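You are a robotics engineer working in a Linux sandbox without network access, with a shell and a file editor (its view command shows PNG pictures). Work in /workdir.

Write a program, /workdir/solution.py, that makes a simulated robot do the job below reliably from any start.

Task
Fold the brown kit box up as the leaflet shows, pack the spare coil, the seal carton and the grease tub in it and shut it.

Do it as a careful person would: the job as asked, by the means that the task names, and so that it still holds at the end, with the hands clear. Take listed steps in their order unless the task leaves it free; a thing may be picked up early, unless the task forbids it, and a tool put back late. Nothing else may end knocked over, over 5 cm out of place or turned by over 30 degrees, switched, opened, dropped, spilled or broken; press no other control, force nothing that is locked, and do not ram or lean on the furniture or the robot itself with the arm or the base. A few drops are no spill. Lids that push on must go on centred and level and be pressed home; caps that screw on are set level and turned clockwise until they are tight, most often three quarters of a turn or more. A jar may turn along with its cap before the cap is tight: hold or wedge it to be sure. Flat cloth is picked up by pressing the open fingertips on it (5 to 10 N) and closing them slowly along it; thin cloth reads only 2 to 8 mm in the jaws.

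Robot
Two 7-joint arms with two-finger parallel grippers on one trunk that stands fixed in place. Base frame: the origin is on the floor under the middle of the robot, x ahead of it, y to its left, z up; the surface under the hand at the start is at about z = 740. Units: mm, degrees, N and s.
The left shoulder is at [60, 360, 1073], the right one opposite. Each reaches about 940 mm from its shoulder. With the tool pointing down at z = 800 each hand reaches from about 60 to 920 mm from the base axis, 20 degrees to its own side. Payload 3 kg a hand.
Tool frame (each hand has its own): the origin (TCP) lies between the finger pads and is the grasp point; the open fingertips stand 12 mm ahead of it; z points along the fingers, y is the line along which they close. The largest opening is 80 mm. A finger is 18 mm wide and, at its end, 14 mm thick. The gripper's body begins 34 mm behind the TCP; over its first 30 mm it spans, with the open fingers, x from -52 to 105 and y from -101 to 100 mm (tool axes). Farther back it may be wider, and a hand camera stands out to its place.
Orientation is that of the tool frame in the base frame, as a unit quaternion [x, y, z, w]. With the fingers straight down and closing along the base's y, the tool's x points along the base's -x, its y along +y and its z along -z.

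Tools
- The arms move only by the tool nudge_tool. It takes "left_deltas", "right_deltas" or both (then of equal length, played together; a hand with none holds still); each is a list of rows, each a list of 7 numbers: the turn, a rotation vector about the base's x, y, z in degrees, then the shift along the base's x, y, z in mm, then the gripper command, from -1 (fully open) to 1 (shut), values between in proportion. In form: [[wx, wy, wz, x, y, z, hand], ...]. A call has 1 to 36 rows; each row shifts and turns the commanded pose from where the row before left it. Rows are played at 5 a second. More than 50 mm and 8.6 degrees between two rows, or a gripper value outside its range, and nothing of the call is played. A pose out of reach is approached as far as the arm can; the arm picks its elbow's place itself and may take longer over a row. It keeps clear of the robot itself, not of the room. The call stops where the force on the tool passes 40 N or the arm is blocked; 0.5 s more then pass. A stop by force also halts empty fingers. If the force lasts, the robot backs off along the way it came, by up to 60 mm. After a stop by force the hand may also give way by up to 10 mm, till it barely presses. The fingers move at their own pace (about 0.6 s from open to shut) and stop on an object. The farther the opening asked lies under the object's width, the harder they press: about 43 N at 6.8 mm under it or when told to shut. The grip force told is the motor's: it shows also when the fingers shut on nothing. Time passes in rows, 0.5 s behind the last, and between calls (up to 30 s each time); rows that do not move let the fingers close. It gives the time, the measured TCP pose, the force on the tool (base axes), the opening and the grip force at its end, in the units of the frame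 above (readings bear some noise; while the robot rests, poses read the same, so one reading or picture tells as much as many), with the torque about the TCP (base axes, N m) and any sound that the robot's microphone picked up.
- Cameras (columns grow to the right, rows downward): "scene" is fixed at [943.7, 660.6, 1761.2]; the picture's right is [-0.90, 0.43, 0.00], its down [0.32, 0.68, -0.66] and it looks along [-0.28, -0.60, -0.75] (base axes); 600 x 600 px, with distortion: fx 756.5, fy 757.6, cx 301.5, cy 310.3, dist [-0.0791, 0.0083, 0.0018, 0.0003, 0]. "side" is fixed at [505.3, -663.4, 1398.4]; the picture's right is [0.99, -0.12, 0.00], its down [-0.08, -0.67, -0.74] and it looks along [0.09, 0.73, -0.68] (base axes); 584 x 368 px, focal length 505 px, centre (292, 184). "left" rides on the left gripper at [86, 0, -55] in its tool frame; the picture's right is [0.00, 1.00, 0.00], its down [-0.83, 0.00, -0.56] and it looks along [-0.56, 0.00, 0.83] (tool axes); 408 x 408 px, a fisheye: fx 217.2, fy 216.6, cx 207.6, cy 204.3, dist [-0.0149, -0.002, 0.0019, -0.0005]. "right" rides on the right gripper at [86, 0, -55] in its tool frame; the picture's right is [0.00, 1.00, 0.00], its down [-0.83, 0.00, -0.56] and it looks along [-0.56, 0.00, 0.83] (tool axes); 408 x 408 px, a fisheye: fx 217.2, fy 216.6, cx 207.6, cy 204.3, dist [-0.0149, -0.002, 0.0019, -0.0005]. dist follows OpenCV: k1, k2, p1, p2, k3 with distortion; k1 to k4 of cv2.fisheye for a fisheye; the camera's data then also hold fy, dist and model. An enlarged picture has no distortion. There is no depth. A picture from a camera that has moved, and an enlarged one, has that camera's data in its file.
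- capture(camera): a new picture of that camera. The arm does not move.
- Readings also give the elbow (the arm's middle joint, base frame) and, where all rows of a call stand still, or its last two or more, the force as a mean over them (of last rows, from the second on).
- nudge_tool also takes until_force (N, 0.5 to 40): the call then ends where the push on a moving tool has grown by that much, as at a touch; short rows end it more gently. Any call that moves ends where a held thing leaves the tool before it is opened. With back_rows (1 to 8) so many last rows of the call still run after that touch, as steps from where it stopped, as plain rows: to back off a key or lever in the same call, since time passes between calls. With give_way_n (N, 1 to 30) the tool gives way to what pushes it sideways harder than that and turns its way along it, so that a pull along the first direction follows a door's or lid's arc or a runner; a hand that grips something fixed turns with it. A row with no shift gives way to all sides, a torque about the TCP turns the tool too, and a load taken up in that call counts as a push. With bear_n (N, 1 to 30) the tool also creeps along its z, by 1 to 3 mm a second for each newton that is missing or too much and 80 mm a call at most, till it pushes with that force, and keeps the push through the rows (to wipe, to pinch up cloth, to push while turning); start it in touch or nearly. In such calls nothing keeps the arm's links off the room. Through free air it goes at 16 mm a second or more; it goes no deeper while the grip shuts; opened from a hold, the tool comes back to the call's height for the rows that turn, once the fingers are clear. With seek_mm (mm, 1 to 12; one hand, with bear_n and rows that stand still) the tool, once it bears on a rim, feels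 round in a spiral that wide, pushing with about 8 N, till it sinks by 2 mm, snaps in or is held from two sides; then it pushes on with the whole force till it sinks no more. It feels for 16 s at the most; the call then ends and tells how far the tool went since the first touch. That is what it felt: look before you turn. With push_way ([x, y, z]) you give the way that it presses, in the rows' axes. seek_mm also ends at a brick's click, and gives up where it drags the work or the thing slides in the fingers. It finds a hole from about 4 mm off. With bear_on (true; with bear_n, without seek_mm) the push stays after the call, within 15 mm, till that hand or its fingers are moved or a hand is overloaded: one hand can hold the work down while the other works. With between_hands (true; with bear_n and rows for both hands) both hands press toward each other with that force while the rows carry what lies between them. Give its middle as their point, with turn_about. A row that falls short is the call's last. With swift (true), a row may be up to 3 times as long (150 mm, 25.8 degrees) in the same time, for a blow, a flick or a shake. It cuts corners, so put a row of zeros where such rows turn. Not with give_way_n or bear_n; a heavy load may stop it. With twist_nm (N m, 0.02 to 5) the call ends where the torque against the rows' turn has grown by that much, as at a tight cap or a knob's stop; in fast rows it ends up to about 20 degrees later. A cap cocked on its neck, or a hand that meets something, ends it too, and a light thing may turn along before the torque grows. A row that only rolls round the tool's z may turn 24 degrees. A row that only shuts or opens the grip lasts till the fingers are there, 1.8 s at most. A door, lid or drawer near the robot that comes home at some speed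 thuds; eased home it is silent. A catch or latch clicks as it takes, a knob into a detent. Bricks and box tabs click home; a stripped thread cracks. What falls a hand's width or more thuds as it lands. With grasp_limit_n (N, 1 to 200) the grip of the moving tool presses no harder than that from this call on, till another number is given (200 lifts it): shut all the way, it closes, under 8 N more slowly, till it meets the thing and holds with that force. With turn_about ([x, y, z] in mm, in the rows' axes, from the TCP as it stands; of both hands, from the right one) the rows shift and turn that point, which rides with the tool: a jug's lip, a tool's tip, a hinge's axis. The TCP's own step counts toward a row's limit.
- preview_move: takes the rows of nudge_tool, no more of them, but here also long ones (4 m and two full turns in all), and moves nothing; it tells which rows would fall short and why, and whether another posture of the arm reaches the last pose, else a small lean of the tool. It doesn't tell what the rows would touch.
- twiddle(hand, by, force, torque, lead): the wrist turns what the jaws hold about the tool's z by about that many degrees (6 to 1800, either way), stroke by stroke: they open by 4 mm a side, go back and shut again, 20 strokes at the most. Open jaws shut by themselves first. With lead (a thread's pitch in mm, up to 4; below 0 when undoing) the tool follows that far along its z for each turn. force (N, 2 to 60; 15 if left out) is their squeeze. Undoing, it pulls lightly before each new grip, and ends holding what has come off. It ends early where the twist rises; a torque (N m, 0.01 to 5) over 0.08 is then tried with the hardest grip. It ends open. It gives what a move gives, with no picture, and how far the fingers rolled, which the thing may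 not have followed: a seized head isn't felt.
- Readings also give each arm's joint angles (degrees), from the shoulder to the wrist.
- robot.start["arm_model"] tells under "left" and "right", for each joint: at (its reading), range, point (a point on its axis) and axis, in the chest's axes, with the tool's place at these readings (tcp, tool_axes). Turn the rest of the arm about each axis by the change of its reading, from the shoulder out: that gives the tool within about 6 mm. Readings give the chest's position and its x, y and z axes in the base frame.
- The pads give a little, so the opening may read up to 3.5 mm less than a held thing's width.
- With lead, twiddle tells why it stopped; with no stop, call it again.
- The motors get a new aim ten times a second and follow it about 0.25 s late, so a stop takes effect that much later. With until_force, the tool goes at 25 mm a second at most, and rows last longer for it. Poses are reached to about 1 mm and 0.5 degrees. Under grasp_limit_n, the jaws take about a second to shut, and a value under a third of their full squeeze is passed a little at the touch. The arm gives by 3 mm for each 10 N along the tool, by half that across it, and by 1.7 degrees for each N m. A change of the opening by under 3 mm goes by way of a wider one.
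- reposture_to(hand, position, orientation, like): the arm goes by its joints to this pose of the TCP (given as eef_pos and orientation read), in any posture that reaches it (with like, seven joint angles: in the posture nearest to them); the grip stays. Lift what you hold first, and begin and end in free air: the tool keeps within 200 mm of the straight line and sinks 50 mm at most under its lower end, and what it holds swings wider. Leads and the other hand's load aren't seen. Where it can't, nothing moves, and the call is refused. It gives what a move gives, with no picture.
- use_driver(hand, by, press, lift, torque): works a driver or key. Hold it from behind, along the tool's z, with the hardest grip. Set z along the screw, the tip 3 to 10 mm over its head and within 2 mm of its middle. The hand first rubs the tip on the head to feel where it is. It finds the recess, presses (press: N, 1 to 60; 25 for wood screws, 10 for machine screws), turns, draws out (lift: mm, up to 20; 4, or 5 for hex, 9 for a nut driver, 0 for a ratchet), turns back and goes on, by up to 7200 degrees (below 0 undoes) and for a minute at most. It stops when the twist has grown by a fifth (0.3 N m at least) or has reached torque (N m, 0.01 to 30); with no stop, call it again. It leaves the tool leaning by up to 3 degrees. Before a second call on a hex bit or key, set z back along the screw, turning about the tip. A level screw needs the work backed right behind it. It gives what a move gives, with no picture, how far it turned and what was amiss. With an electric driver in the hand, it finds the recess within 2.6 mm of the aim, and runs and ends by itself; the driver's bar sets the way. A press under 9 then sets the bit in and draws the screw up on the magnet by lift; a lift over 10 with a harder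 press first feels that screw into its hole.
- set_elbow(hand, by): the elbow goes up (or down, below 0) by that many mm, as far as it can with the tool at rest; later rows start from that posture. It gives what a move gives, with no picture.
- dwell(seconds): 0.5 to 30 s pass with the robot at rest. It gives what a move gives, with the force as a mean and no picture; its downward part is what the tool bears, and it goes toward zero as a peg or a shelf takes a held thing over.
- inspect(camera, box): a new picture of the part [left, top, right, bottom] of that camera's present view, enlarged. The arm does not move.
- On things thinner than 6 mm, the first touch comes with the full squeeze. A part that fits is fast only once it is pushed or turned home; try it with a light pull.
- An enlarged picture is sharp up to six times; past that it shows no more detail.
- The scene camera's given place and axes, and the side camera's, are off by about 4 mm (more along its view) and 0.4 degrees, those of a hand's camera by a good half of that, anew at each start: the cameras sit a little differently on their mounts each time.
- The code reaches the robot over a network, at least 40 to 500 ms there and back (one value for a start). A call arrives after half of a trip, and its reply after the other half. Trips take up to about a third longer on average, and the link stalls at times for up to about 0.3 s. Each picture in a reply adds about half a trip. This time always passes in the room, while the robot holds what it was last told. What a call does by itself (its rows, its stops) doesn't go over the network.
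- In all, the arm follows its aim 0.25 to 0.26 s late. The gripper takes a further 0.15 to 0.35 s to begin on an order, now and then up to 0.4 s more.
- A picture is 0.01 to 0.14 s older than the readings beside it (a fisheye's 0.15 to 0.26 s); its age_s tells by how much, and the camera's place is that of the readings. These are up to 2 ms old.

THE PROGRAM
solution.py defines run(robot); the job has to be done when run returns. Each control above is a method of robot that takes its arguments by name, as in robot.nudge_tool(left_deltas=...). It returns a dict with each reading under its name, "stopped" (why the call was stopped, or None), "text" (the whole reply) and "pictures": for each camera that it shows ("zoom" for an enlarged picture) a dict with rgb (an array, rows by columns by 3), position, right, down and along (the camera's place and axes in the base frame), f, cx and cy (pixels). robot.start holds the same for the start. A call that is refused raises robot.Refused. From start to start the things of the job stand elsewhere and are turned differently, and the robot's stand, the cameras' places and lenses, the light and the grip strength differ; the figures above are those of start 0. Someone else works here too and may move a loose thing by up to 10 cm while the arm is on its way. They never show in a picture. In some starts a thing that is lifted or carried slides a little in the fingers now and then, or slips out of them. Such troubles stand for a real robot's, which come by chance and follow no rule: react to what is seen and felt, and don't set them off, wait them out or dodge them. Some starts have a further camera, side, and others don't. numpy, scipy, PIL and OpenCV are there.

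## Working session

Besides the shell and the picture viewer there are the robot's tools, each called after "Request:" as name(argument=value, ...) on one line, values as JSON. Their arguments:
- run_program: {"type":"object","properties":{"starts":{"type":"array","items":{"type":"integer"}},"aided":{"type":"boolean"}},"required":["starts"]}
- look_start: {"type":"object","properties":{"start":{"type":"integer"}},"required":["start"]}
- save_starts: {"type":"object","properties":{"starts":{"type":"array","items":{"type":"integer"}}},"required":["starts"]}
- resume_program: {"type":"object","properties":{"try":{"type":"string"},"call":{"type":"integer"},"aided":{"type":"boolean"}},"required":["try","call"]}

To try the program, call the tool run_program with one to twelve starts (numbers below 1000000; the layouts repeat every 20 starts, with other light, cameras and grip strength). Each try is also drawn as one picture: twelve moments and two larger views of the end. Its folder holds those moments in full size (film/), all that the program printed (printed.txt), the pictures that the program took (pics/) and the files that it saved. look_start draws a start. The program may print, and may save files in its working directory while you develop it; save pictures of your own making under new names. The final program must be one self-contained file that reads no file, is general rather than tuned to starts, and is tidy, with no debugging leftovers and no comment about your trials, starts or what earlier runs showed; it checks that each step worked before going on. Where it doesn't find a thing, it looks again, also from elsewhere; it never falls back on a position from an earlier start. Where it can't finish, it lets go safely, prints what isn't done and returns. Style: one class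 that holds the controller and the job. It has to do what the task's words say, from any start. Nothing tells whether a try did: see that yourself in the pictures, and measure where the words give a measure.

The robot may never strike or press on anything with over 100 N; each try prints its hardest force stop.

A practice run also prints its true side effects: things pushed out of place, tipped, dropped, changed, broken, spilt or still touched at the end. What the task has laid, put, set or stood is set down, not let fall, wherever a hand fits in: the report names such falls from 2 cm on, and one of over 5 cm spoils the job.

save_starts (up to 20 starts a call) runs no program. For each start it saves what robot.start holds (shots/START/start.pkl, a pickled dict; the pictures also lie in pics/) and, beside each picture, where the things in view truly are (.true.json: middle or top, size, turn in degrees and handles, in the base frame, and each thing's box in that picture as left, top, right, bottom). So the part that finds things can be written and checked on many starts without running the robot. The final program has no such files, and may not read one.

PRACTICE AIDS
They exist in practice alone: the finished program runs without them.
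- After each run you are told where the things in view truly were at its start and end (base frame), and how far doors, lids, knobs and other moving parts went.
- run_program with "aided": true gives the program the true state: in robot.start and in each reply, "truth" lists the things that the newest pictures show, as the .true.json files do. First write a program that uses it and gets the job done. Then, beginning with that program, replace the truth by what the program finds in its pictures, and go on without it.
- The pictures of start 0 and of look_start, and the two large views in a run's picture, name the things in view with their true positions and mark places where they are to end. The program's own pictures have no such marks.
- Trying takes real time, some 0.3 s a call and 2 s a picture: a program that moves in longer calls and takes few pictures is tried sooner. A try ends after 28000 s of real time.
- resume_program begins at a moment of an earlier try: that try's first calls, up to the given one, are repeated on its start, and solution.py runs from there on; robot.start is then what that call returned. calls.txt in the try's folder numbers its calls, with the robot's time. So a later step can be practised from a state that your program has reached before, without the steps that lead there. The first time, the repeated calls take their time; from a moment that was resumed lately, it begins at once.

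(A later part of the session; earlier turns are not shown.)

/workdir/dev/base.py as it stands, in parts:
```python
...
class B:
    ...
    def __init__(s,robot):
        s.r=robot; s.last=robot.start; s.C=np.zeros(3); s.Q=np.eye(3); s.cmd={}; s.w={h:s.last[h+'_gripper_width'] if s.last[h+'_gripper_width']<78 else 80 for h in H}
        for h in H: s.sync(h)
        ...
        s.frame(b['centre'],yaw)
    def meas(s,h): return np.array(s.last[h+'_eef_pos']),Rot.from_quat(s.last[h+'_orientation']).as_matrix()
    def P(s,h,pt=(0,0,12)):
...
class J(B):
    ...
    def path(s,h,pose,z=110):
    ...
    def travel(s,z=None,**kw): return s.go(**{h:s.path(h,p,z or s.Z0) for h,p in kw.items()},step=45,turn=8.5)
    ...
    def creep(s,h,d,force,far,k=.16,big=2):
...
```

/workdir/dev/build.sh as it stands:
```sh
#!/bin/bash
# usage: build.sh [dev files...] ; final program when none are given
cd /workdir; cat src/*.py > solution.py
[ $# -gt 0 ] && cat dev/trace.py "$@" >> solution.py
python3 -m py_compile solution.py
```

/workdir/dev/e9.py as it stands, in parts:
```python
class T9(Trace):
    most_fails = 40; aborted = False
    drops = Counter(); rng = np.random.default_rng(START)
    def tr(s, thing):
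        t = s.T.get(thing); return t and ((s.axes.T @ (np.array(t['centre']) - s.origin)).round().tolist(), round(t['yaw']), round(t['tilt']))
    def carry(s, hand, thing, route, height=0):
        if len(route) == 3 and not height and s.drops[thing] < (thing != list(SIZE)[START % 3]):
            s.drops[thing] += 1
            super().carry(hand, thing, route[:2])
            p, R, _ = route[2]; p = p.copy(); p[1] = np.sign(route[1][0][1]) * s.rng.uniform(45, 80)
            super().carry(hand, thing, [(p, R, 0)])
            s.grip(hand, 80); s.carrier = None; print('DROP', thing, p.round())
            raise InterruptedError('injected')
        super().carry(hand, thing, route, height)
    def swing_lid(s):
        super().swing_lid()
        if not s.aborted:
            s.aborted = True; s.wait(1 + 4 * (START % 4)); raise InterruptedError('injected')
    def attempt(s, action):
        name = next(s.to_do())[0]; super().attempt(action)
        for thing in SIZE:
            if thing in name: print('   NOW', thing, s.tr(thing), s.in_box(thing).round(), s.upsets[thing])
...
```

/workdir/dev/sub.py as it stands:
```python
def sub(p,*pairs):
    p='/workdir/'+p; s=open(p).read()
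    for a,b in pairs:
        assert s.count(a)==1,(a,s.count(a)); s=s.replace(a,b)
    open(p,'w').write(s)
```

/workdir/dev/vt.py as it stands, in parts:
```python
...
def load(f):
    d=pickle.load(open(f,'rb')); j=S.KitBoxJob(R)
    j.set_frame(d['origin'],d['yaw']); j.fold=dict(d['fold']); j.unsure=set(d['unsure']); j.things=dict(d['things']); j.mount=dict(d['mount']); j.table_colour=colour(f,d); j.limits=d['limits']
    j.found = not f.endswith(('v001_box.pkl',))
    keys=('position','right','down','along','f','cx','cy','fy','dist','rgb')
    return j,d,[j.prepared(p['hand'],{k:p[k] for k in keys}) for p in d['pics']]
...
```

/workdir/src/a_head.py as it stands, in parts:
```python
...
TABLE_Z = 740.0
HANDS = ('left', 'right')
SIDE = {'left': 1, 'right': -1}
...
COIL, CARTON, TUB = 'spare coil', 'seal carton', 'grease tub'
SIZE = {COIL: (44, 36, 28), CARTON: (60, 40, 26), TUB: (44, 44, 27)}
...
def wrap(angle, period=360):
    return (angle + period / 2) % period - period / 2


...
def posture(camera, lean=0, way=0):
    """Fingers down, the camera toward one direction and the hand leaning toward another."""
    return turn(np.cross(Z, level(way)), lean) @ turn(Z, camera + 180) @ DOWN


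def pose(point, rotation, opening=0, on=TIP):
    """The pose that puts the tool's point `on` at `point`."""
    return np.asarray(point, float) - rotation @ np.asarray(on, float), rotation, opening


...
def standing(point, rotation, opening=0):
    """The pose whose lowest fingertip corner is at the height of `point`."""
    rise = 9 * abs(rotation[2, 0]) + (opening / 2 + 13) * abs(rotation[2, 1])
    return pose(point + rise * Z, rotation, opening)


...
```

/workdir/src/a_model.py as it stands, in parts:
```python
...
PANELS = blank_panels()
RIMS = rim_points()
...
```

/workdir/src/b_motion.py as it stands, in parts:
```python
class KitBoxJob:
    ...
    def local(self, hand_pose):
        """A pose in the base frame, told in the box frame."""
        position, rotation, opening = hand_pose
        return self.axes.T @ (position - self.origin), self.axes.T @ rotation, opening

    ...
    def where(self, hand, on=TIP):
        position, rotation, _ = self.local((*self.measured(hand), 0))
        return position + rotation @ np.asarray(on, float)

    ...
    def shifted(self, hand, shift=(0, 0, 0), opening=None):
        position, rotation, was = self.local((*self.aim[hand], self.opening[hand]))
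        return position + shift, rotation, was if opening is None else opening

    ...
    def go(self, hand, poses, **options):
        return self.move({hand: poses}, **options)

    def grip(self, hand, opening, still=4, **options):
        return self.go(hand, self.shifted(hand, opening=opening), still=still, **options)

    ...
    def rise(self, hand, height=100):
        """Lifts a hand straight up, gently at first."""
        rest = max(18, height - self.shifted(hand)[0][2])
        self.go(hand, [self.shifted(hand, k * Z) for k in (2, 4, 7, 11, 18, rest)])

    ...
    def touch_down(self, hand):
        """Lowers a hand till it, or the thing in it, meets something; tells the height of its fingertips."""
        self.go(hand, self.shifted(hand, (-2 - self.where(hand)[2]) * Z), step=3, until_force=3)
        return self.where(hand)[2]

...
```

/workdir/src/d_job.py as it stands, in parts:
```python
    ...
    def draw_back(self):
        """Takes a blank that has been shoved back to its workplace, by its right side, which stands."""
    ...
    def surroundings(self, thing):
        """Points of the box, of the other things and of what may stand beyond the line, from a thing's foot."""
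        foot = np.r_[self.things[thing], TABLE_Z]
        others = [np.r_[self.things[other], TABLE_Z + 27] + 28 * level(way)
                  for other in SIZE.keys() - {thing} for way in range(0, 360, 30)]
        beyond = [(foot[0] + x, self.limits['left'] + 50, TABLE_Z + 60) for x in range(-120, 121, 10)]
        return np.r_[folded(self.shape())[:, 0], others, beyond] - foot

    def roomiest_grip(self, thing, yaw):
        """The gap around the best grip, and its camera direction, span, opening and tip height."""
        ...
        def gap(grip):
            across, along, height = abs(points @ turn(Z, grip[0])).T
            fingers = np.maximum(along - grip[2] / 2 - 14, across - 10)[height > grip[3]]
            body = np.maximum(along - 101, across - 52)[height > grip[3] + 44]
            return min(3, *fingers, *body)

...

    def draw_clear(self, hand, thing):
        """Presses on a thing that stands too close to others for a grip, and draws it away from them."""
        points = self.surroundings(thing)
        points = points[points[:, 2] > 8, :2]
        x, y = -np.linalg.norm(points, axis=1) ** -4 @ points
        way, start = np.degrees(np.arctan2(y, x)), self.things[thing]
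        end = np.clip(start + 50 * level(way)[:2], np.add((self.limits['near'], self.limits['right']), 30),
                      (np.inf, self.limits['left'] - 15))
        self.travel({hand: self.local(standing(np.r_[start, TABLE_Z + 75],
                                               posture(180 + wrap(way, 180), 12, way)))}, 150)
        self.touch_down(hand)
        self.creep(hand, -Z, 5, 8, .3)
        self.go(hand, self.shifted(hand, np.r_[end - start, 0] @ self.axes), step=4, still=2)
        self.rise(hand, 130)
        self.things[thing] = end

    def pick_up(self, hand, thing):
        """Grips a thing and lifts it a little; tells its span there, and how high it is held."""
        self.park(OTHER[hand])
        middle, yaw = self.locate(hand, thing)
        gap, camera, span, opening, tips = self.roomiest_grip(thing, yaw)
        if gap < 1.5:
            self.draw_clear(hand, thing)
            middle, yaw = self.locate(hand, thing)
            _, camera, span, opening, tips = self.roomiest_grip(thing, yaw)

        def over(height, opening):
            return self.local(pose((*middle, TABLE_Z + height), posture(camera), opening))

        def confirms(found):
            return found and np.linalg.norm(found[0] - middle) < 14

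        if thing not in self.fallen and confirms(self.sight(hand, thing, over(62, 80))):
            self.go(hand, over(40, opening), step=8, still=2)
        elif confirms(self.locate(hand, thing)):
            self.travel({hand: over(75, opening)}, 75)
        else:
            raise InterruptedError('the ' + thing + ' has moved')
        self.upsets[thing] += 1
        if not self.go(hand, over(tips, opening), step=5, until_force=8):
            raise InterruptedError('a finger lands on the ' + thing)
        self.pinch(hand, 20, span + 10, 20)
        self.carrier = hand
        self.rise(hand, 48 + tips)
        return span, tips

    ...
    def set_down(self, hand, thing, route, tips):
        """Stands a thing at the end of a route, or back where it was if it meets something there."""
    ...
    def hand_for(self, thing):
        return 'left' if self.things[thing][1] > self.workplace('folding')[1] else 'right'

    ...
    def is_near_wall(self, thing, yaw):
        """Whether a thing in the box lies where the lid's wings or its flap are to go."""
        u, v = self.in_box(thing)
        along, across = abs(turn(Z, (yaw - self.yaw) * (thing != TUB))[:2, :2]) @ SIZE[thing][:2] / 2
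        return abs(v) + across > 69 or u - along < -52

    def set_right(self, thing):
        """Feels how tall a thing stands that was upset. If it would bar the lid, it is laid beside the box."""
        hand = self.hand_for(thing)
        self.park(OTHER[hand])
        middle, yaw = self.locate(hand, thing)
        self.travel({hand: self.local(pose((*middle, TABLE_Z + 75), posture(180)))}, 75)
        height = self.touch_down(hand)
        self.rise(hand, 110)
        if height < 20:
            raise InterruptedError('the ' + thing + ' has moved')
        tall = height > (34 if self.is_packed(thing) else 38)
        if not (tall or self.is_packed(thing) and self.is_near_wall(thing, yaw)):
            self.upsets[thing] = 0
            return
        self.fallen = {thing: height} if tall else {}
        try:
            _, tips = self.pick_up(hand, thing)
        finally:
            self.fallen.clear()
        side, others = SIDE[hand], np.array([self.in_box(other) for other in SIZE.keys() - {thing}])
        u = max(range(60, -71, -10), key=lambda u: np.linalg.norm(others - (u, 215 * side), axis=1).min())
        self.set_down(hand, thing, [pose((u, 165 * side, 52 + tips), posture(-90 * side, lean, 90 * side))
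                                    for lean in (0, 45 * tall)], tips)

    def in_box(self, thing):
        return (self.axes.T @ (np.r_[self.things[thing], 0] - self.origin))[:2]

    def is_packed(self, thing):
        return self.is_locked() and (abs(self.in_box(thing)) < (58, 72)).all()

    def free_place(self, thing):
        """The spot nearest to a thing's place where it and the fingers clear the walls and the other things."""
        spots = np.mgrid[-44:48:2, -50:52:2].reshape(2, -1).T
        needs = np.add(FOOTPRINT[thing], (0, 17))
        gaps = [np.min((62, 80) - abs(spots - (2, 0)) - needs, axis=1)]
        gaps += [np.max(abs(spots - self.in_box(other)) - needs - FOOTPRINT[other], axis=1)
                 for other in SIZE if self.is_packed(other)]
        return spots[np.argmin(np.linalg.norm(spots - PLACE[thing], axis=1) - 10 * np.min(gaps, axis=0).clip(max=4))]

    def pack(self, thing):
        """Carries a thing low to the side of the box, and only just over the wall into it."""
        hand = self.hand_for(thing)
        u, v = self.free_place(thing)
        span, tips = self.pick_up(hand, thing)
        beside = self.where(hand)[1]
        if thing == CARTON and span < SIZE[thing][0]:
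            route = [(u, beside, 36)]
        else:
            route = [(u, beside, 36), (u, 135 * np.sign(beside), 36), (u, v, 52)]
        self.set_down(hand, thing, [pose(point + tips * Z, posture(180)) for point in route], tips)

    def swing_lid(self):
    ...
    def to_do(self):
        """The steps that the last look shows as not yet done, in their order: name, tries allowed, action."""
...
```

```bash
cd /workdir; python3 - <<'E'
import sys,re; sys.path.insert(0,'dev')
from sub import sub
s=open('src/d_job.py').read()
a=s.index('    def draw_clear(self'); b=s.index('    def pick_up(self')
s=s[:a]+'''    def clearer_spot(self, thing):
        """A spot close to a thing that is farther from its neighbours; in the box, one toward its own place."""
        start = self.things[thing]
        if self.is_packed(thing):
            return start + self.axes[:2, :2] @ np.clip(self.free_place(thing) - self.in_box(thing), -40, 40)
        points = self.surroundings(thing)
        points = points[points[:, 2] > 8, :2]
        away = -np.linalg.norm(points, axis=1) ** -4 @ points
        return np.clip(start + 50 * away / np.linalg.norm(away),
                       np.add((self.limits['near'], self.limits['right']), 30), (np.inf, self.limits['left'] - 15))

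    def draw_clear(self, hand, thing):
        """Presses on a thing that stands too close to a wall or to other things, and draws it away."""
        start, end = self.things[thing], self.clearer_spot(thing)
        way = np.degrees(np.arctan2(*(end - start)[::-1]))
        rotation = posture(180) if self.is_packed(thing) else posture(180 + wrap(way, 180), 12, way)
        self.travel({hand: self.local(standing(np.r_[start, TABLE_Z + 75], rotation))}, 150)
        self.touch_down(hand)
        self.creep(hand, -Z, 5, 8, .3)
        self.go(hand, self.shifted(hand, np.r_[end - start, 0] @ self.axes), step=4, still=2)
        self.rise(hand, 130)
        self.things[thing] = end

'''+s[b:]
open('src/d_job.py','w').write(s)
sub('src/d_job.py',
('''            fingers = np.maximum(along - grip[2] / 2 - 14, across - 10)[height > grip[3]]
''','''            fingers = along[(height > grip[3]) & (across < 13)] - grip[2] / 2 - 14
'''),
('''            _, camera, span, opening, tips = self.roomiest_grip(thing, yaw)

''','''            gap, camera, span, opening, tips = self.roomiest_grip(thing, yaw)
        if gap < -5:
            raise InterruptedError('there is no room for the fingers beside the ' + thing)

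'''),
('''        tall = height > (34 if self.is_packed(thing) else 38)
        if not (tall or self.is_packed(thing) and self.is_near_wall(thing, yaw)):
            self.upsets[thing] = 0
            return
        self.fallen = {thing: height} if tall else {}
''','''        if height > (34 if self.is_packed(thing) else 38):
            self.lay_flat(hand, thing, height)
        elif self.is_packed(thing) and self.is_near_wall(thing, yaw):
            self.draw_clear(hand, thing)
        else:
            self.upsets[thing] = 0

    def lay_flat(self, hand, thing, height):
        """Picks up a thing that stands on its side or end, and tips it back beside the box."""
        self.fallen[thing] = height
'''),
('for lean in (0, 45 * tall)]','for lean in (0, 45)]'),
('''"""Feels how tall a thing stands that was upset. If it would bar the lid, it is laid beside the box."""''',
 '''"""Feels how tall a thing stands that was upset, and sees to it that it will not bar the lid."""'''),
('''                 for other in SIZE if self.is_packed(other)]''','''                 for other in SIZE if other != thing and self.is_packed(other)]'''),
('''        """Carries a thing low to the side of the box, and only just over the wall into it."""
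        hand = self.hand_for(thing)
        u, v = self.free_place(thing)
        span, tips = self.pick_up(hand, thing)
        beside = self.where(hand)[1]
        if thing == CARTON and span < SIZE[thing][0]:
            route = [(u, beside, 36)]
        else:
            route = [(u, beside, 36), (u, 135 * np.sign(beside), 36), (u, v, 52)]
        self.set_down(hand, thing, [pose(point + tips * Z, posture(180)) for point in route], tips)
''','''        """Carries a thing low and wide of the lid to the side of the box, and only just over the wall into it."""
        hand = self.hand_for(thing)
        u, v = self.free_place(thing)
        span, tips = self.pick_up(hand, thing)
        wide = self.shifted(hand, max(0, 195 - SIDE[hand] * self.where(hand)[1]) * SIDE[hand] * V)
        route = [(u, wide[0][1], 36), (u, 135 * SIDE[hand], 36), (u, v, 52)]
        if thing == CARTON and span < SIZE[thing][0]:       # held crosswise, it is set down to be gripped afresh
            del route[1:]
        self.set_down(hand, thing, [wide] + [pose(point + tips * Z, posture(180)) for point in route], tips)
'''))
E
sed -i 's/len(route) == 3/len(route) == 4/; s/route\[:2\]/route[:3]/; s/p, R, _ = route\[2\]/p, R, _ = route[3]/' dev/e9.py dev/e7.py
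python3 - <<'E'
import sys; sys.path.insert(0,'/workdir')
exec(open('/workdir/src/a_head.py').read()+open('/workdir/src/a_model.py').read())
for k,r in RIMS.items(): print(k,len(r),np.linalg.norm(np.diff(r[:,0],axis=0),axis=1).max().round(1),end='; ')
E
sed -i 's/aborted = False/aborted = START % 4 != 2/' dev/e9.py; dev/build.sh dev/e9.py && echo ok
```

```text
floor 122 4.9; front wall 86 4.9; wall top 68 4.9; inner wall 85 4.9; back wall 84 5.0; lid 116 4.9; flap 71 5.0; left side 72 4.9; left front ear 39 4.8; left back ear 37 4.7; left wing 57 4.8; right side 72 4.9; right front ear 39 4.8; right back ear 37 4.7; right wing 57 4.8; ok
```

Request:
run_program(starts=[518,1042,1043,1046,1048,1059], aided=true)

```text
start 518: the program ran to its end; ended at 47 s after 22 calls; force stops 0; side effects: none; picture: runs/073_start518/film.png
truly, at the start (base frame, mm): brown kit box middle [707.0, -101.0, 741.0], turned 87.0 degrees; spare coil middle [563.0, 164.0, 754.0], turned -12.0 degrees; brown kit box inside top [705.0, -101.0, 743.0], turned 87.0 degrees; seal carton middle [679.0, 138.0, 753.0], turned 109.0 degrees; grease tub middle [618.0, -287.0, 754.0], turned 105.0 degrees; brown kit box left lid wing middle [524.0, -186.0, 741.0], turned to 0.0 degrees (shut 90.0, open 0.0); sprue bush middle [678.0, 307.0, 761.0], turned -90.0 degrees; lifting eye middle [738.0, 307.0, 773.0], turned -90.0 degrees; brown kit box left back ear middle [613.0, -199.0, 741.0], turned to 0.0 degrees (shut 90.0, open 0.0); locating ring middle [588.0, 302.0, 745.0], turned 90.0 degrees; brown kit box lid flap middle [450.0, -89.0, 741.0], turned to 0.0 degrees (shut 90.0, open 0.0); brown kit box lid middle [531.0, -93.0, 741.0], turned to 0.0 degrees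 (shut 90.0, open 0.0); guide pillar middle [678.0, 367.0, 761.0], turned -90.0 degrees; return spring middle [738.0, 367.0, 769.0], turned -90.0 degrees; core insert middle [588.0, 365.0, 751.0], turned -90.0 degrees; pin holder middle [708.0, 367.0, 754.0], turned -90.0 degrees
truly, at the end (base frame, mm): brown kit box middle [707.0, -101.0, 741.0], turned 87.0 degrees; spare coil middle [446.0, 213.0, 754.0], turned 0.0 degrees; brown kit box inside top [705.0, -101.0, 743.0], turned 87.0 degrees; seal carton middle [679.0, 138.0, 753.0], turned 109.0 degrees; grease tub middle [618.0, -287.0, 754.0], turned 105.0 degrees; brown kit box right side middle [712.0, 2.0, 741.0], turned to 0.0 degrees (shut 90.0, open 0.0); lifting eye middle [738.0, 307.0, 773.0], turned -90.0 degrees; sprue bush middle [678.0, 307.0, 761.0], turned -90.0 degrees; brown kit box right back ear middle [622.0, 6.0, 741.0], turned to 0.0 degrees (shut 90.0, open 0.0); brown kit box right front ear middle [804.0, -2.0, 741.0], turned to -0.0 degrees (shut 90.0, open 0.0); locating ring middle [588.0, 302.0, 745.0], turned 90.0 degrees; brown kit box right lid wing middle [532.0, 0.0, 741.0], turned to 0.0 degrees (shut 90.0, open 0.0); return spring middle [738.0, 367.0, 769.0], turned -90.0 degrees; guide pillar middle [678.0, 367.0, 761.0], turned -90.0 degrees; pin holder middle [708.0, 367.0, 754.0], turned -90.0 degrees; brown kit box left lid wing middle [524.0, -186.0, 741.0], turned to 0.0 degrees (shut 90.0, open 0.0)
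truly, parts that move: brown kit box left lid wing turns from 90 (shut) to 0 (open) degrees: 0 at the start, 0 to 0 on the way, 0 at the end; brown kit box left back ear turns from 90 (shut) to 0 (open) degrees: 0 at the start, 0 to 0 on the way, 0 at the end; brown kit box lid flap turns from 90 (shut) to 0 (open) degrees: 0 at the start, 0 to 0 on the way, 0 at the end; brown kit box lid turns from 90 (shut) to 0 (open) degrees: 0 at the start, 0 to 0 on the way, 0 at the end; brown kit box back wall turns from 90 (shut) to 0 (open) degrees: -0 at the start, -0 to -0 on the way, -0 at the end; brown kit box right lid wing turns from 90 (shut) to 0 (open) degrees: 0 at the start, 0 to 0 on the way, 0 at the end; brown kit box left side turns from 90 (shut) to 0 (open) degrees: 0 at the start, 0 to 0 on the way, 0 at the end; brown kit box right back ear turns from 90 (shut) to 0 (open) degrees: 0 at the start, 0 to 0 on the way, 0 at the end

start 1042: the program ran to its end; ended at 11 s after 6 calls; force stops 0; side effects: none; picture: runs/073_start1042/film.png
truly, at the start (base frame, mm): brown kit box middle [473.0, -91.0, 741.0], turned -87.0 degrees; spare coil middle [474.0, 64.0, 754.0], turned 155.0 degrees; brown kit box inside top [475.0, -91.0, 743.0], turned -87.0 degrees; seal carton middle [621.0, 98.0, 753.0], turned 0.0 degrees; grease tub middle [370.0, -325.0, 754.0], turned 88.0 degrees; brown kit box right side middle [478.0, -194.0, 741.0], turned to 0.0 degrees (shut 90.0, open 0.0); brown kit box right back ear middle [568.0, -189.0, 741.0], turned to 0.0 degrees (shut 90.0, open 0.0); brown kit box right front ear middle [385.0, -199.0, 741.0], turned to -0.0 degrees (shut 90.0, open 0.0); brown kit box right lid wing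 middle [656.0, -175.0, 741.0], turned to 0.0 degrees (shut 90.0, open 0.0); brown kit box left lid wing middle [647.0, 11.0, 741.0], turned to 0.0 degrees (shut 90.0, open 0.0); lifting eye middle [588.0, 307.0, 773.0], turned -90.0 degrees; brown kit box back wall middle [564.0, -87.0, 741.0], turned to -0.0 degrees (shut 90.0, open 0.0); brown kit box left back ear middle [558.0, 16.0, 741.0], turned to 0.0 degrees (shut 90.0, open 0.0); leaflet middle [852.0, -97.0, 873.0], turned -84.0 degrees; brown kit box front wall middle [382.0, -96.0, 741.0], turned to -0.0 degrees (shut 90.0, open 0.0); brown kit box wall top middle [357.0, -97.0, 741.0], turned to -0.0 degrees (shut 90.0, open 0.0)
truly, at the end (base frame, mm): brown kit box middle [473.0, -91.0, 741.0], turned -87.0 degrees; spare coil middle [474.0, 64.0, 754.0], turned 155.0 degrees; brown kit box inside top [475.0, -91.0, 743.0], turned -87.0 degrees; seal carton middle [621.0, 98.0, 753.0], turned 0.0 degrees; grease tub middle [370.0, -325.0, 754.0], turned 88.0 degrees; brown kit box left side middle [468.0, 12.0, 741.0], turned to 0.0 degrees (shut 90.0, open 0.0); brown kit box left back ear middle [558.0, 16.0, 741.0], turned to 0.0 degrees (shut 90.0, open 0.0); brown kit box left front ear middle [375.0, 7.0, 741.0], turned to -0.0 degrees (shut 90.0, open 0.0); brown kit box left lid wing middle [647.0, 11.0, 741.0], turned to 0.0 degrees (shut 90.0, open 0.0); brown kit box back wall middle [564.0, -87.0, 741.0], turned to -0.0 degrees (shut 90.0, open 0.0); brown kit box front wall middle [382.0, -96.0, 741.0], turned to -0.0 degrees (shut 90.0, open 0.0); brown kit box wall top middle [357.0, -97.0, 741.0], turned to -0.0 degrees (shut 90.0, open 0.0); brown kit box lid middle [649.0, -82.0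, 741.0], turned to 0.0 degrees (shut 90.0, open 0.0); brown kit box right side middle [478.0, -194.0, 741.0], turned to 0.0 degrees (shut 90.0, open 0.0); brown kit box right front ear middle [385.0, -199.0, 741.0], turned to -0.0 degrees (shut 90.0, open 0.0); sprue bush middle [528.0, 307.0, 761.0], turned -90.0 degrees
truly, parts that move: brown kit box right side turns from 90 (shut) to 0 (open) degrees: 0 at the start, 0 to 0 on the way, 0 at the end; brown kit box right back ear turns from 90 (shut) to 0 (open) degrees: 0 at the start, 0 to 0 on the way, 0 at the end; brown kit box right front ear turns from 90 (shut) to 0 (open) degrees: -0 at the start, -0 to -0 on the way, -0 at the end; brown kit box right lid wing turns from 90 (shut) to 0 (open) degrees: 0 at the start, 0 to 0 on the way, 0 at the end; brown kit box left lid wing turns from 90 (shut) to 0 (open) degrees: 0 at the start, 0 to 0 on the way, 0 at the end; brown kit box back wall turns from 90 (shut) to 0 (open) degrees: -0 at the start, -0 to -0 on the way, -0 at the end; brown kit box left back ear turns from 90 (shut) to 0 (open) degrees: 0 at the start, 0 to 0 on the way, 0 at the end; brown kit box front wall turns from 90 (shut) to 0 (open) degrees: -0 at the start, -0 to -0 on the way, -0 at the end

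start 1043: the program ran to its end; ended at 12 s after 6 calls; force stops 0; side effects: none; picture: runs/073_start1043/film.png
truly, at the start (base frame, mm): brown kit box middle [412.0, -26.0, 741.0], turned -23.0 degrees; spare coil middle [663.0, 336.0, 754.0], turned 160.0 degrees; brown kit box inside top [413.0, -24.0, 743.0], turned -23.0 degrees; seal carton middle [359.0, 291.0, 753.0], turned 37.0 degrees; grease tub middle [562.0, -177.0, 754.0], turned 168.0 degrees; sprue bush middle [528.0, 407.0, 761.0], turned -90.0 degrees; lifting eye middle [588.0, 407.0, 773.0], turned -90.0 degrees; guide pillar middle [528.0, 467.0, 761.0], turned -90.0 degrees; return spring middle [588.0, 467.0, 769.0], turned -90.0 degrees; locating ring middle [438.0, 402.0, 745.0], turned 90.0 degrees; pin holder middle [558.0, 467.0, 754.0], turned -90.0 degrees; core insert middle [438.0, 465.0, 751.0], turned -90.0 degrees; brown kit box lid flap middle [511.0, 212.0, 741.0], turned to 0.0 degrees (shut 90.0, open 0.0); brown kit box right front ear middle [471.0, -151.0, 741.0], turned to -0.0 degrees (shut 90.0, open 0.0); guide pillar middle [528.0, 527.0, 761.0], turned -90.0 degrees; return spring middle [588.0, 527.0, 769.0], turned -90.0 degrees
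truly, at the end (base frame, mm): brown kit box middle [412.0, -26.0, 741.0], turned -23.0 degrees; spare coil middle [663.0, 336.0, 754.0], turned 160.0 degrees; brown kit box inside top [413.0, -24.0, 743.0], turned -23.0 degrees; seal carton middle [359.0, 291.0, 753.0], turned 37.0 degrees; grease tub middle [562.0, -177.0, 754.0], turned 168.0 degrees; brown kit box right front ear middle [471.0, -151.0, 741.0], turned to -0.0 degrees (shut 90.0, open 0.0); brown kit box right side middle [507.0, -66.0, 741.0], turned to 0.0 degrees (shut 90.0, open 0.0); sprue bush middle [528.0, 407.0, 761.0], turned -90.0 degrees; locating ring middle [438.0, 402.0, 745.0], turned 90.0 degrees; brown kit box right back ear middle [542.0, 18.0, 741.0], turned to 0.0 degrees (shut 90.0, open 0.0); lifting eye middle [588.0, 407.0, 773.0], turned -90.0 degrees; core insert middle [438.0, 465.0, 751.0], turned -90.0 degrees; guide pillar middle [528.0, 467.0, 761.0], turned -90.0 degrees; brown kit box lid flap middle [511.0, 212.0, 741.0], turned to 0.0 degrees (shut 90.0, open 0.0); brown kit box front wall middle [377.0, -110.0, 741.0], turned to -0.0 degrees (shut 90.0, open 0.0); brown kit box wall top middle [367.0, -132.0, 741.0], turned to -0.0 degrees (shut 90.0, open 0.0)
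truly, parts that move: brown kit box lid flap turns from 90 (shut) to 0 (open) degrees: 0 at the start, 0 to 0 on the way, 0 at the end; brown kit box right front ear turns from 90 (shut) to 0 (open) degrees: -0 at the start, -0 to -0 on the way, -0 at the end; brown kit box lid turns from 90 (shut) to 0 (open) degrees: 0 at the start, 0 to 0 on the way, 0 at the end; brown kit box left lid wing turns from 90 (shut) to 0 (open) degrees: 0 at the start, 0 to 0 on the way, 0 at the end; brown kit box right lid wing turns from 90 (shut) to 0 (open) degrees: 0 at the start, 0 to 0 on the way, 0 at the end; brown kit box inner wall turns from 90 (shut) to 0 (open) degrees: 0 at the start, 0 to 0 on the way, 0 at the end; brown kit box wall top turns from 90 (shut) to 0 (open) degrees: -0 at the start, -0 to -0 on the way, -0 at the end; brown kit box front wall turns from 90 (shut) to 0 (open) degrees: -0 at the start, -0 to -0 on the way, -0 at the end

start 1046: the program ran to its end; ended at 14 s after 6 calls; force stops 0; side effects: none; picture: runs/073_start1046/film.png
truly, at the start (base frame, mm): brown kit box middle [501.0, -19.0, 741.0], turned -81.0 degrees; spare coil middle [555.0, 274.0, 754.0], turned -129.0 degrees; brown kit box inside top [503.0, -19.0, 743.0], turned -81.0 degrees; seal carton middle [448.0, 188.0, 753.0], turned 98.0 degrees; grease tub middle [731.0, -208.0, 754.0], turned 0.0 degrees; brown kit box right side middle [516.0, -121.0, 741.0], turned to 0.0 degrees (shut 90.0, open 0.0); sprue bush middle [628.0, 357.0, 761.0], turned -90.0 degrees; lifting eye middle [688.0, 357.0, 773.0], turned -90.0 degrees; brown kit box right front ear middle [425.0, -135.0, 741.0], turned to -0.0 degrees (shut 90.0, open 0.0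); brown kit box right back ear middle [605.0, -107.0, 741.0], turned to 0.0 degrees (shut 90.0, open 0.0); locating ring middle [538.0, 352.0, 745.0], turned 90.0 degrees; brown kit box left back ear middle [575.0, 96.0, 741.0], turned to 0.0 degrees (shut 90.0, open 0.0); brown kit box left lid wing middle [664.0, 100.0, 741.0], turned to 0.0 degrees (shut 90.0, open 0.0); guide pillar middle [628.0, 417.0, 761.0], turned -90.0 degrees; return spring middle [688.0, 417.0, 769.0], turned -90.0 degrees; pin holder middle [658.0, 417.0, 754.0], turned -90.0 degrees
truly, at the end (base frame, mm): brown kit box middle [501.0, -19.0, 741.0], turned -81.0 degrees; spare coil middle [555.0, 274.0, 754.0], turned -129.0 degrees; brown kit box inside top [503.0, -19.0, 743.0], turned -81.0 degrees; seal carton middle [448.0, 188.0, 753.0], turned 98.0 degrees; grease tub middle [731.0, -208.0, 754.0], turned 0.0 degrees; brown kit box left side middle [486.0, 83.0, 741.0], turned to 0.0 degrees (shut 90.0, open 0.0); brown kit box left front ear middle [394.0, 69.0, 741.0], turned to -0.0 degrees (shut 90.0, open 0.0); brown kit box left back ear middle [575.0, 96.0, 741.0], turned to 0.0 degrees (shut 90.0, open 0.0); locating ring middle [538.0, 352.0, 745.0], turned 90.0 degrees; spacer block middle [443.0, 407.0, 757.0], turned -90.0 degrees; brown kit box left lid wing middle [664.0, 100.0, 741.0], turned to 0.0 degrees (shut 90.0, open 0.0); sprue bush middle [628.0, 357.0, 761.0], turned -90.0 degrees; brown kit box front wall middle [411.0, -32.0, 741.0], turned to -0.0 degrees (shut 90.0, open 0.0); brown kit box back wall middle [591.0, -5.0, 741.0], turned to -0.0 degrees (shut 90.0, open 0.0); core insert middle [538.0, 415.0, 751.0], turned -90.0 degrees; brown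 kit box wall top middle [387.0, -36.0, 741.0], turned to -0.0 degrees (shut 90.0, open 0.0)
truly, parts that move: brown kit box right side turns from 90 (shut) to 0 (open) degrees: 0 at the start, 0 to 0 on the way, 0 at the end; brown kit box right front ear turns from 90 (shut) to 0 (open) degrees: -0 at the start, -0 to -0 on the way, -0 at the end; brown kit box right back ear turns from 90 (shut) to 0 (open) degrees: 0 at the start, 0 to 0 on the way, 0 at the end; brown kit box left back ear turns from 90 (shut) to 0 (open) degrees: 0 at the start, 0 to 0 on the way, 0 at the end; brown kit box left lid wing turns from 90 (shut) to 0 (open) degrees: 0 at the start, 0 to 0 on the way, 0 at the end; brown kit box left side turns from 90 (shut) to 0 (open) degrees: 0 at the start, 0 to 0 on the way, 0 at the end; brown kit box left front ear turns from 90 (shut) to 0 (open) degrees: -0 at the start, -0 to -0 on the way, -0 at the end; brown kit box front wall turns from 90 (shut) to 0 (open) degrees: -0 at the start, -0 to -0 on the way, -0 at the end

start 1048: the program ran to its end; ended at 57 s after 22 calls; force stops 0; side effects: none; picture: runs/073_start1048/film.png
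truly, at the start (base frame, mm): brown kit box middle [548.0, 44.0, 741.0], turned -120.0 degrees; spare coil middle [686.0, 206.0, 754.0], turned 122.0 degrees; brown kit box inside top [550.0, 43.0, 743.0], turned -120.0 degrees; seal carton middle [546.0, 239.0, 753.0], turned 4.0 degrees; grease tub middle [505.0, -140.0, 754.0], turned -63.0 degrees; sprue bush middle [628.0, 357.0, 761.0], turned -90.0 degrees; locating ring middle [538.0, 352.0, 745.0], turned 90.0 degrees; brown kit box left front ear middle [519.0, 179.0, 741.0], turned to -0.0 degrees (shut 90.0, open 0.0); lifting eye middle [688.0, 357.0, 773.0], turned -90.0 degrees; brown kit box right lid wing middle [657.0, -126.0, 741.0], turned to 0.0 degrees (shut 90.0, open 0.0); brown kit box right back ear middle [575.0, -91.0, 741.0], turned to 0.0 degrees (shut 90.0, open 0.0); core insert middle [538.0, 415.0, 751.0], turned -90.0 degrees; brown kit box left side middle [599.0, 133.0, 741.0], turned to 0.0 degrees (shut 90.0, open 0.0); spacer block middle [443.0, 407.0, 757.0], turned -90.0 degrees; guide pillar middle [628.0, 417.0, 761.0], turned -90.0 degrees; brown kit box wall top middle [448.0, 101.0, 741.0], turned to -0.0 degrees (shut 90.0, open 0.0)
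truly, at the end (base frame, mm): brown kit box middle [548.0, 44.0, 741.0], turned -120.0 degrees; spare coil middle [686.0, 206.0, 754.0], turned 122.0 degrees; brown kit box inside top [550.0, 43.0, 743.0], turned -120.0 degrees; seal carton middle [555.0, 255.0, 753.0], turned -180.0 degrees; grease tub middle [505.0, -140.0, 754.0], turned -63.0 degrees; brown kit box right back ear middle [575.0, -91.0, 741.0], turned to 0.0 degrees (shut 90.0, open 0.0); brown kit box right side middle [497.0, -46.0, 741.0], turned to 0.0 degrees (shut 90.0, open 0.0); brown kit box right lid wing middle [657.0, -126.0, 741.0], turned to 0.0 degrees (shut 90.0, open 0.0); spacer block middle [443.0, 407.0, 757.0], turned -90.0 degrees; brown kit box back wall middle [627.0, -2.0, 741.0], turned to -0.0 degrees (shut 90.0, open 0.0); brown kit box right front ear middle [416.0, 0.0, 741.0], turned to -0.0 degrees (shut 90.0, open 0.0); locating ring middle [538.0, 352.0, 745.0], turned 90.0 degrees; brown kit box lid middle [701.0, -44.0, 741.0], turned to -0.0 degrees (shut 90.0, open 0.0); core insert middle [538.0, 415.0, 751.0], turned -90.0 degrees; spacer block middle [443.0, 477.0, 757.0], turned -90.0 degrees; sprue bush middle [628.0, 357.0, 761.0], turned -90.0 degrees
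truly, parts that move: brown kit box left front ear turns from 90 (shut) to 0 (open) degrees: -0 at the start, -0 to -0 on the way, -0 at the end; brown kit box right lid wing turns from 90 (shut) to 0 (open) degrees: 0 at the start, 0 to 0 on the way, 0 at the end; brown kit box right back ear turns from 90 (shut) to 0 (open) degrees: 0 at the start, 0 to 0 on the way, 0 at the end; brown kit box left side turns from 90 (shut) to 0 (open) degrees: 0 at the start, 0 to 0 on the way, 0 at the end; brown kit box wall top turns from 90 (shut) to 0 (open) degrees: -0 at the start, -0 to -0 on the way, -0 at the end; brown kit box inner wall turns from 90 (shut) to 0 (open) degrees: 0 at the start, 0 to 0 on the way, 0 at the end; brown kit box front wall turns from 90 (shut) to 0 (open) degrees: -0 at the start, -0 to -0 on the way, -0 at the end; brown kit box right side turns from 90 (shut) to 0 (open) degrees: 0 at the start, 0 to 0 on the way, 0 at the end

start 1059: the program ran to its end; ended at 11 s after 6 calls; force stops 0; side effects: none; picture: runs/073_start1059/film.png
truly, at the start (base frame, mm): brown kit box middle [547.0, -62.0, 741.0], turned -103.0 degrees; spare coil middle [745.0, 146.0, 754.0], turned -26.0 degrees; brown kit box inside top [548.0, -63.0, 743.0], turned -103.0 degrees; seal carton middle [470.0, 219.0, 753.0], turned -147.0 degrees; grease tub middle [506.0, -337.0, 754.0], turned 171.0 degrees; brown kit box right side middle [524.0, -163.0, 741.0], turned to 0.0 degrees (shut 90.0, open 0.0); brown kit box right back ear middle [612.0, -182.0, 741.0], turned to 0.0 degrees (shut 90.0, open 0.0); brown kit box left side middle [569.0, 38.0, 741.0], turned to 0.0 degrees (shut 90.0, open 0.0); sprue bush middle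 [628.0, 307.0, 761.0], turned -90.0 degrees; brown kit box left front ear middle [479.0, 58.0, 741.0], turned to -0.0 degrees (shut 90.0, open 0.0); locating ring middle [538.0, 302.0, 745.0], turned 90.0 degrees; lifting eye middle [688.0, 307.0, 773.0], turned -90.0 degrees; brown kit box right front ear middle [434.0, -143.0, 741.0], turned to -0.0 degrees (shut 90.0, open 0.0); brown kit box left back ear middle [657.0, 18.0, 741.0], turned to 0.0 degrees (shut 90.0, open 0.0); brown kit box back wall middle [635.0, -82.0, 741.0], turned to -0.0 degrees (shut 90.0, open 0.0); brown kit box right lid wing middle [701.0, -192.0, 741.0], turned to 0.0 degrees (shut 90.0, open 0.0)
truly, at the end (base frame, mm): brown kit box middle [547.0, -62.0, 741.0], turned -103.0 degrees; spare coil middle [745.0, 146.0, 754.0], turned -26.0 degrees; brown kit box inside top [548.0, -63.0, 743.0], turned -103.0 degrees; seal carton middle [470.0, 219.0, 753.0], turned -147.0 degrees; grease tub middle [506.0, -337.0, 754.0], turned 171.0 degrees; brown kit box left lid wing middle [742.0, -10.0, 741.0], turned to 0.0 degrees (shut 90.0, open 0.0); lifting eye middle [688.0, 307.0, 773.0], turned -90.0 degrees; brown kit box left back ear middle [657.0, 18.0, 741.0], turned to 0.0 degrees (shut 90.0, open 0.0); sprue bush middle [628.0, 307.0, 761.0], turned -90.0 degrees; leaflet middle [958.0, -6.0, 873.0], turned -82.0 degrees; brown kit box left side middle [569.0, 38.0, 741.0], turned to 0.0 degrees (shut 90.0, open 0.0); return spring middle [688.0, 367.0, 769.0], turned -90.0 degrees; pin holder middle [658.0, 367.0, 754.0], turned -90.0 degrees; brown kit box lid middle [719.0, -101.0, 741.0], turned to 0.0 degrees (shut 90.0, open 0.0); brown kit box right side middle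 [524.0, -163.0, 741.0], turned to 0.0 degrees (shut 90.0, open 0.0); brown kit box right front ear middle [434.0, -143.0, 741.0], turned to -0.0 degrees (shut 90.0, open 0.0)
truly, parts that move: brown kit box right side turns from 90 (shut) to 0 (open) degrees: 0 at the start, 0 to 0 on the way, 0 at the end; brown kit box right back ear turns from 90 (shut) to 0 (open) degrees: 0 at the start, 0 to 0 on the way, 0 at the end; brown kit box left side turns from 90 (shut) to 0 (open) degrees: 0 at the start, 0 to 0 on the way, 0 at the end; brown kit box left front ear turns from 90 (shut) to 0 (open) degrees: -0 at the start, -0 to -0 on the way, -0 at the end; brown kit box right front ear turns from 90 (shut) to 0 (open) degrees: -0 at the start, -0 to -0 on the way, -0 at the end; brown kit box left back ear turns from 90 (shut) to 0 (open) degrees: 0 at the start, 0 to 0 on the way, 0 at the end; brown kit box back wall turns from 90 (shut) to 0 (open) degrees: -0 at the start, -0 to -0 on the way, -0 at the end; brown kit box right lid wing turns from 90 (shut) to 0 (open) degrees: 0 at the start, 0 to 0 on the way, 0 at the end
```

```bash
cd /workdir; tail -5 runs/073_start1042/log.txt; python3 - <<'E'
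import sys,re; sys.path.insert(0,'dev')
from sub import sub
sub('src/d_job.py',("return min(3, *fingers, *body)","return min([3, *fingers, *body])"))
E
grep -n 'min(.*\*\|max(.*\*[a-z]' src/*.py | grep -v ' \* ' | head; cat dev/stub.py | head -50; dev/build.sh dev/e9.py && echo ok
```

```text
                for tips in heights for camera, span in grips for spare in (28, 14)], key=gap)
  File "solution.py", line 1087, in gap
    return min(3, *fingers, *body)
TypeError: 'int' object is not iterable

src/d_job.py:347:            return min([3, *fingers, *body])
EDGES = [347, 250, 245, 248, 353, 262, 358, 253, 357, 310, 362, 352, 263, 398, 365, 300, 253, 305, 389, 345]
LINES = [350,200,250,350,300,200,300,250,300,300,250,350,300,200,350,250,250,300,250,250]
class Stub(Trace):
    def truth_in(s):
        s.eat(s.robot.capture(camera='scene'))
    def adopt(s):
        c, yaw, tilt = s.true_pose(); s.set_frame(c, yaw)
        for k in PANELS:
            if k in s.T: s.fold[k] = s.T[k]['now']
        for k in SIZE:
            if k in s.T: s.things[k] = np.array(s.T[k]['centre'][:2])
        s.unsure = set()
    def fit_box(s, pics): s.truth_in(); s.keep('box', pics); s.adopt()
    def fit_mounts(s, pics): s.keep('mount', pics)
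    def fit_table(s, pics):
        s.truth_in(); s.keep('table', pics); s.adopt(); s.limits = dict(near=EDGES[START % 20], right=LINES[START % 20] - 640, left=LINES[START % 20])
    def locate(s, hand, thing):
        s.travel({hand: s.local(pose((*(s.things[thing] + (20, 0)), TABLE_Z + 130), posture(180), 80))}, 130, still=2)
        s.keep('thing', [s.picture(hand)], thing=thing); t = s.T[thing]
        return np.array(t['centre'][:2]), t['yaw'] + 90 * (t['size'][0] < t['size'][1])
ok
```

```bash
cd /workdir; cat > dev/smoke.py <<'E'
import glob,pickle,itertools
exec(''.join(open(f).read() for f in sorted(glob.glob('src/*.py'))))
class R:
    class Refused(Exception): pass
    start=pickle.load(open(sorted(glob.glob('shots/*/start.pkl'))[0],'rb'))
    def __init__(s): s.r=dict(s.start,text='',stopped=None)
    def nudge_tool(s,**k):
        for h in HANDS:
            for row in k.get(h+'_deltas',[]):
                assert np.linalg.norm(row[3:6])<=50 and np.linalg.norm(row[:3])<=8.6 and abs(row[6])<=1 and np.isfinite(row).all(),row
                s.r[h+'_eef_pos']=np.add(s.r[h+'_eef_pos'],row[3:6]); s.r[h+'_orientation']=(Rotation.from_rotvec(np.radians(row[:3]))*Rotation.from_quat(s.r[h+'_orientation'])).as_quat()
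                s.r[h+'_gripper_width']=max(35,40*(1-row[6]))
        return dict(s.r)
    def dwell(s,**k): return dict(s.r)
rng=np.random.default_rng(0); out=Counter()
class J(KitBoxJob):
    def locate(s,h,t): return s.things[t],rng.uniform(0,360)
    def sight(s,h,t,g): return s.locate(h,t) if rng.random()<.7 else None
    def touch_down(s,h): super().touch_down(h); return rng.choice([10,28,31,39,46,63])
for n in range(300):
    j=J(R()); j.limits=dict(near=300,right=-340,left=300); j.fold.update(dict.fromkeys(PANELS,90.)); j.fold.update({'floor':0,'back wall':38,'lid':0,'flap':60})
    j.things={t:np.array([500+rng.uniform(-50,50),rng.choice([0,50,-50,130,-220])]) for t in SIZE}
    t=list(SIZE)[n%3]; f=[j.pack,j.set_right,j.move_aside][n//3%3]
    if n%30==8: j.fold=dict.fromkeys(PANELS,0.)
    try: f(t); out['ok']+=1
    except InterruptedError as e: out[str(e).replace(t,'')]+=1
    list(j.to_do())
j.draw_back.__call__ ; print(out)
E
python3 dev/smoke.py
```

```text
Counter({'ok': 243, 'there is no room for the fingers beside the ': 43, 'the  has moved': 14})
```

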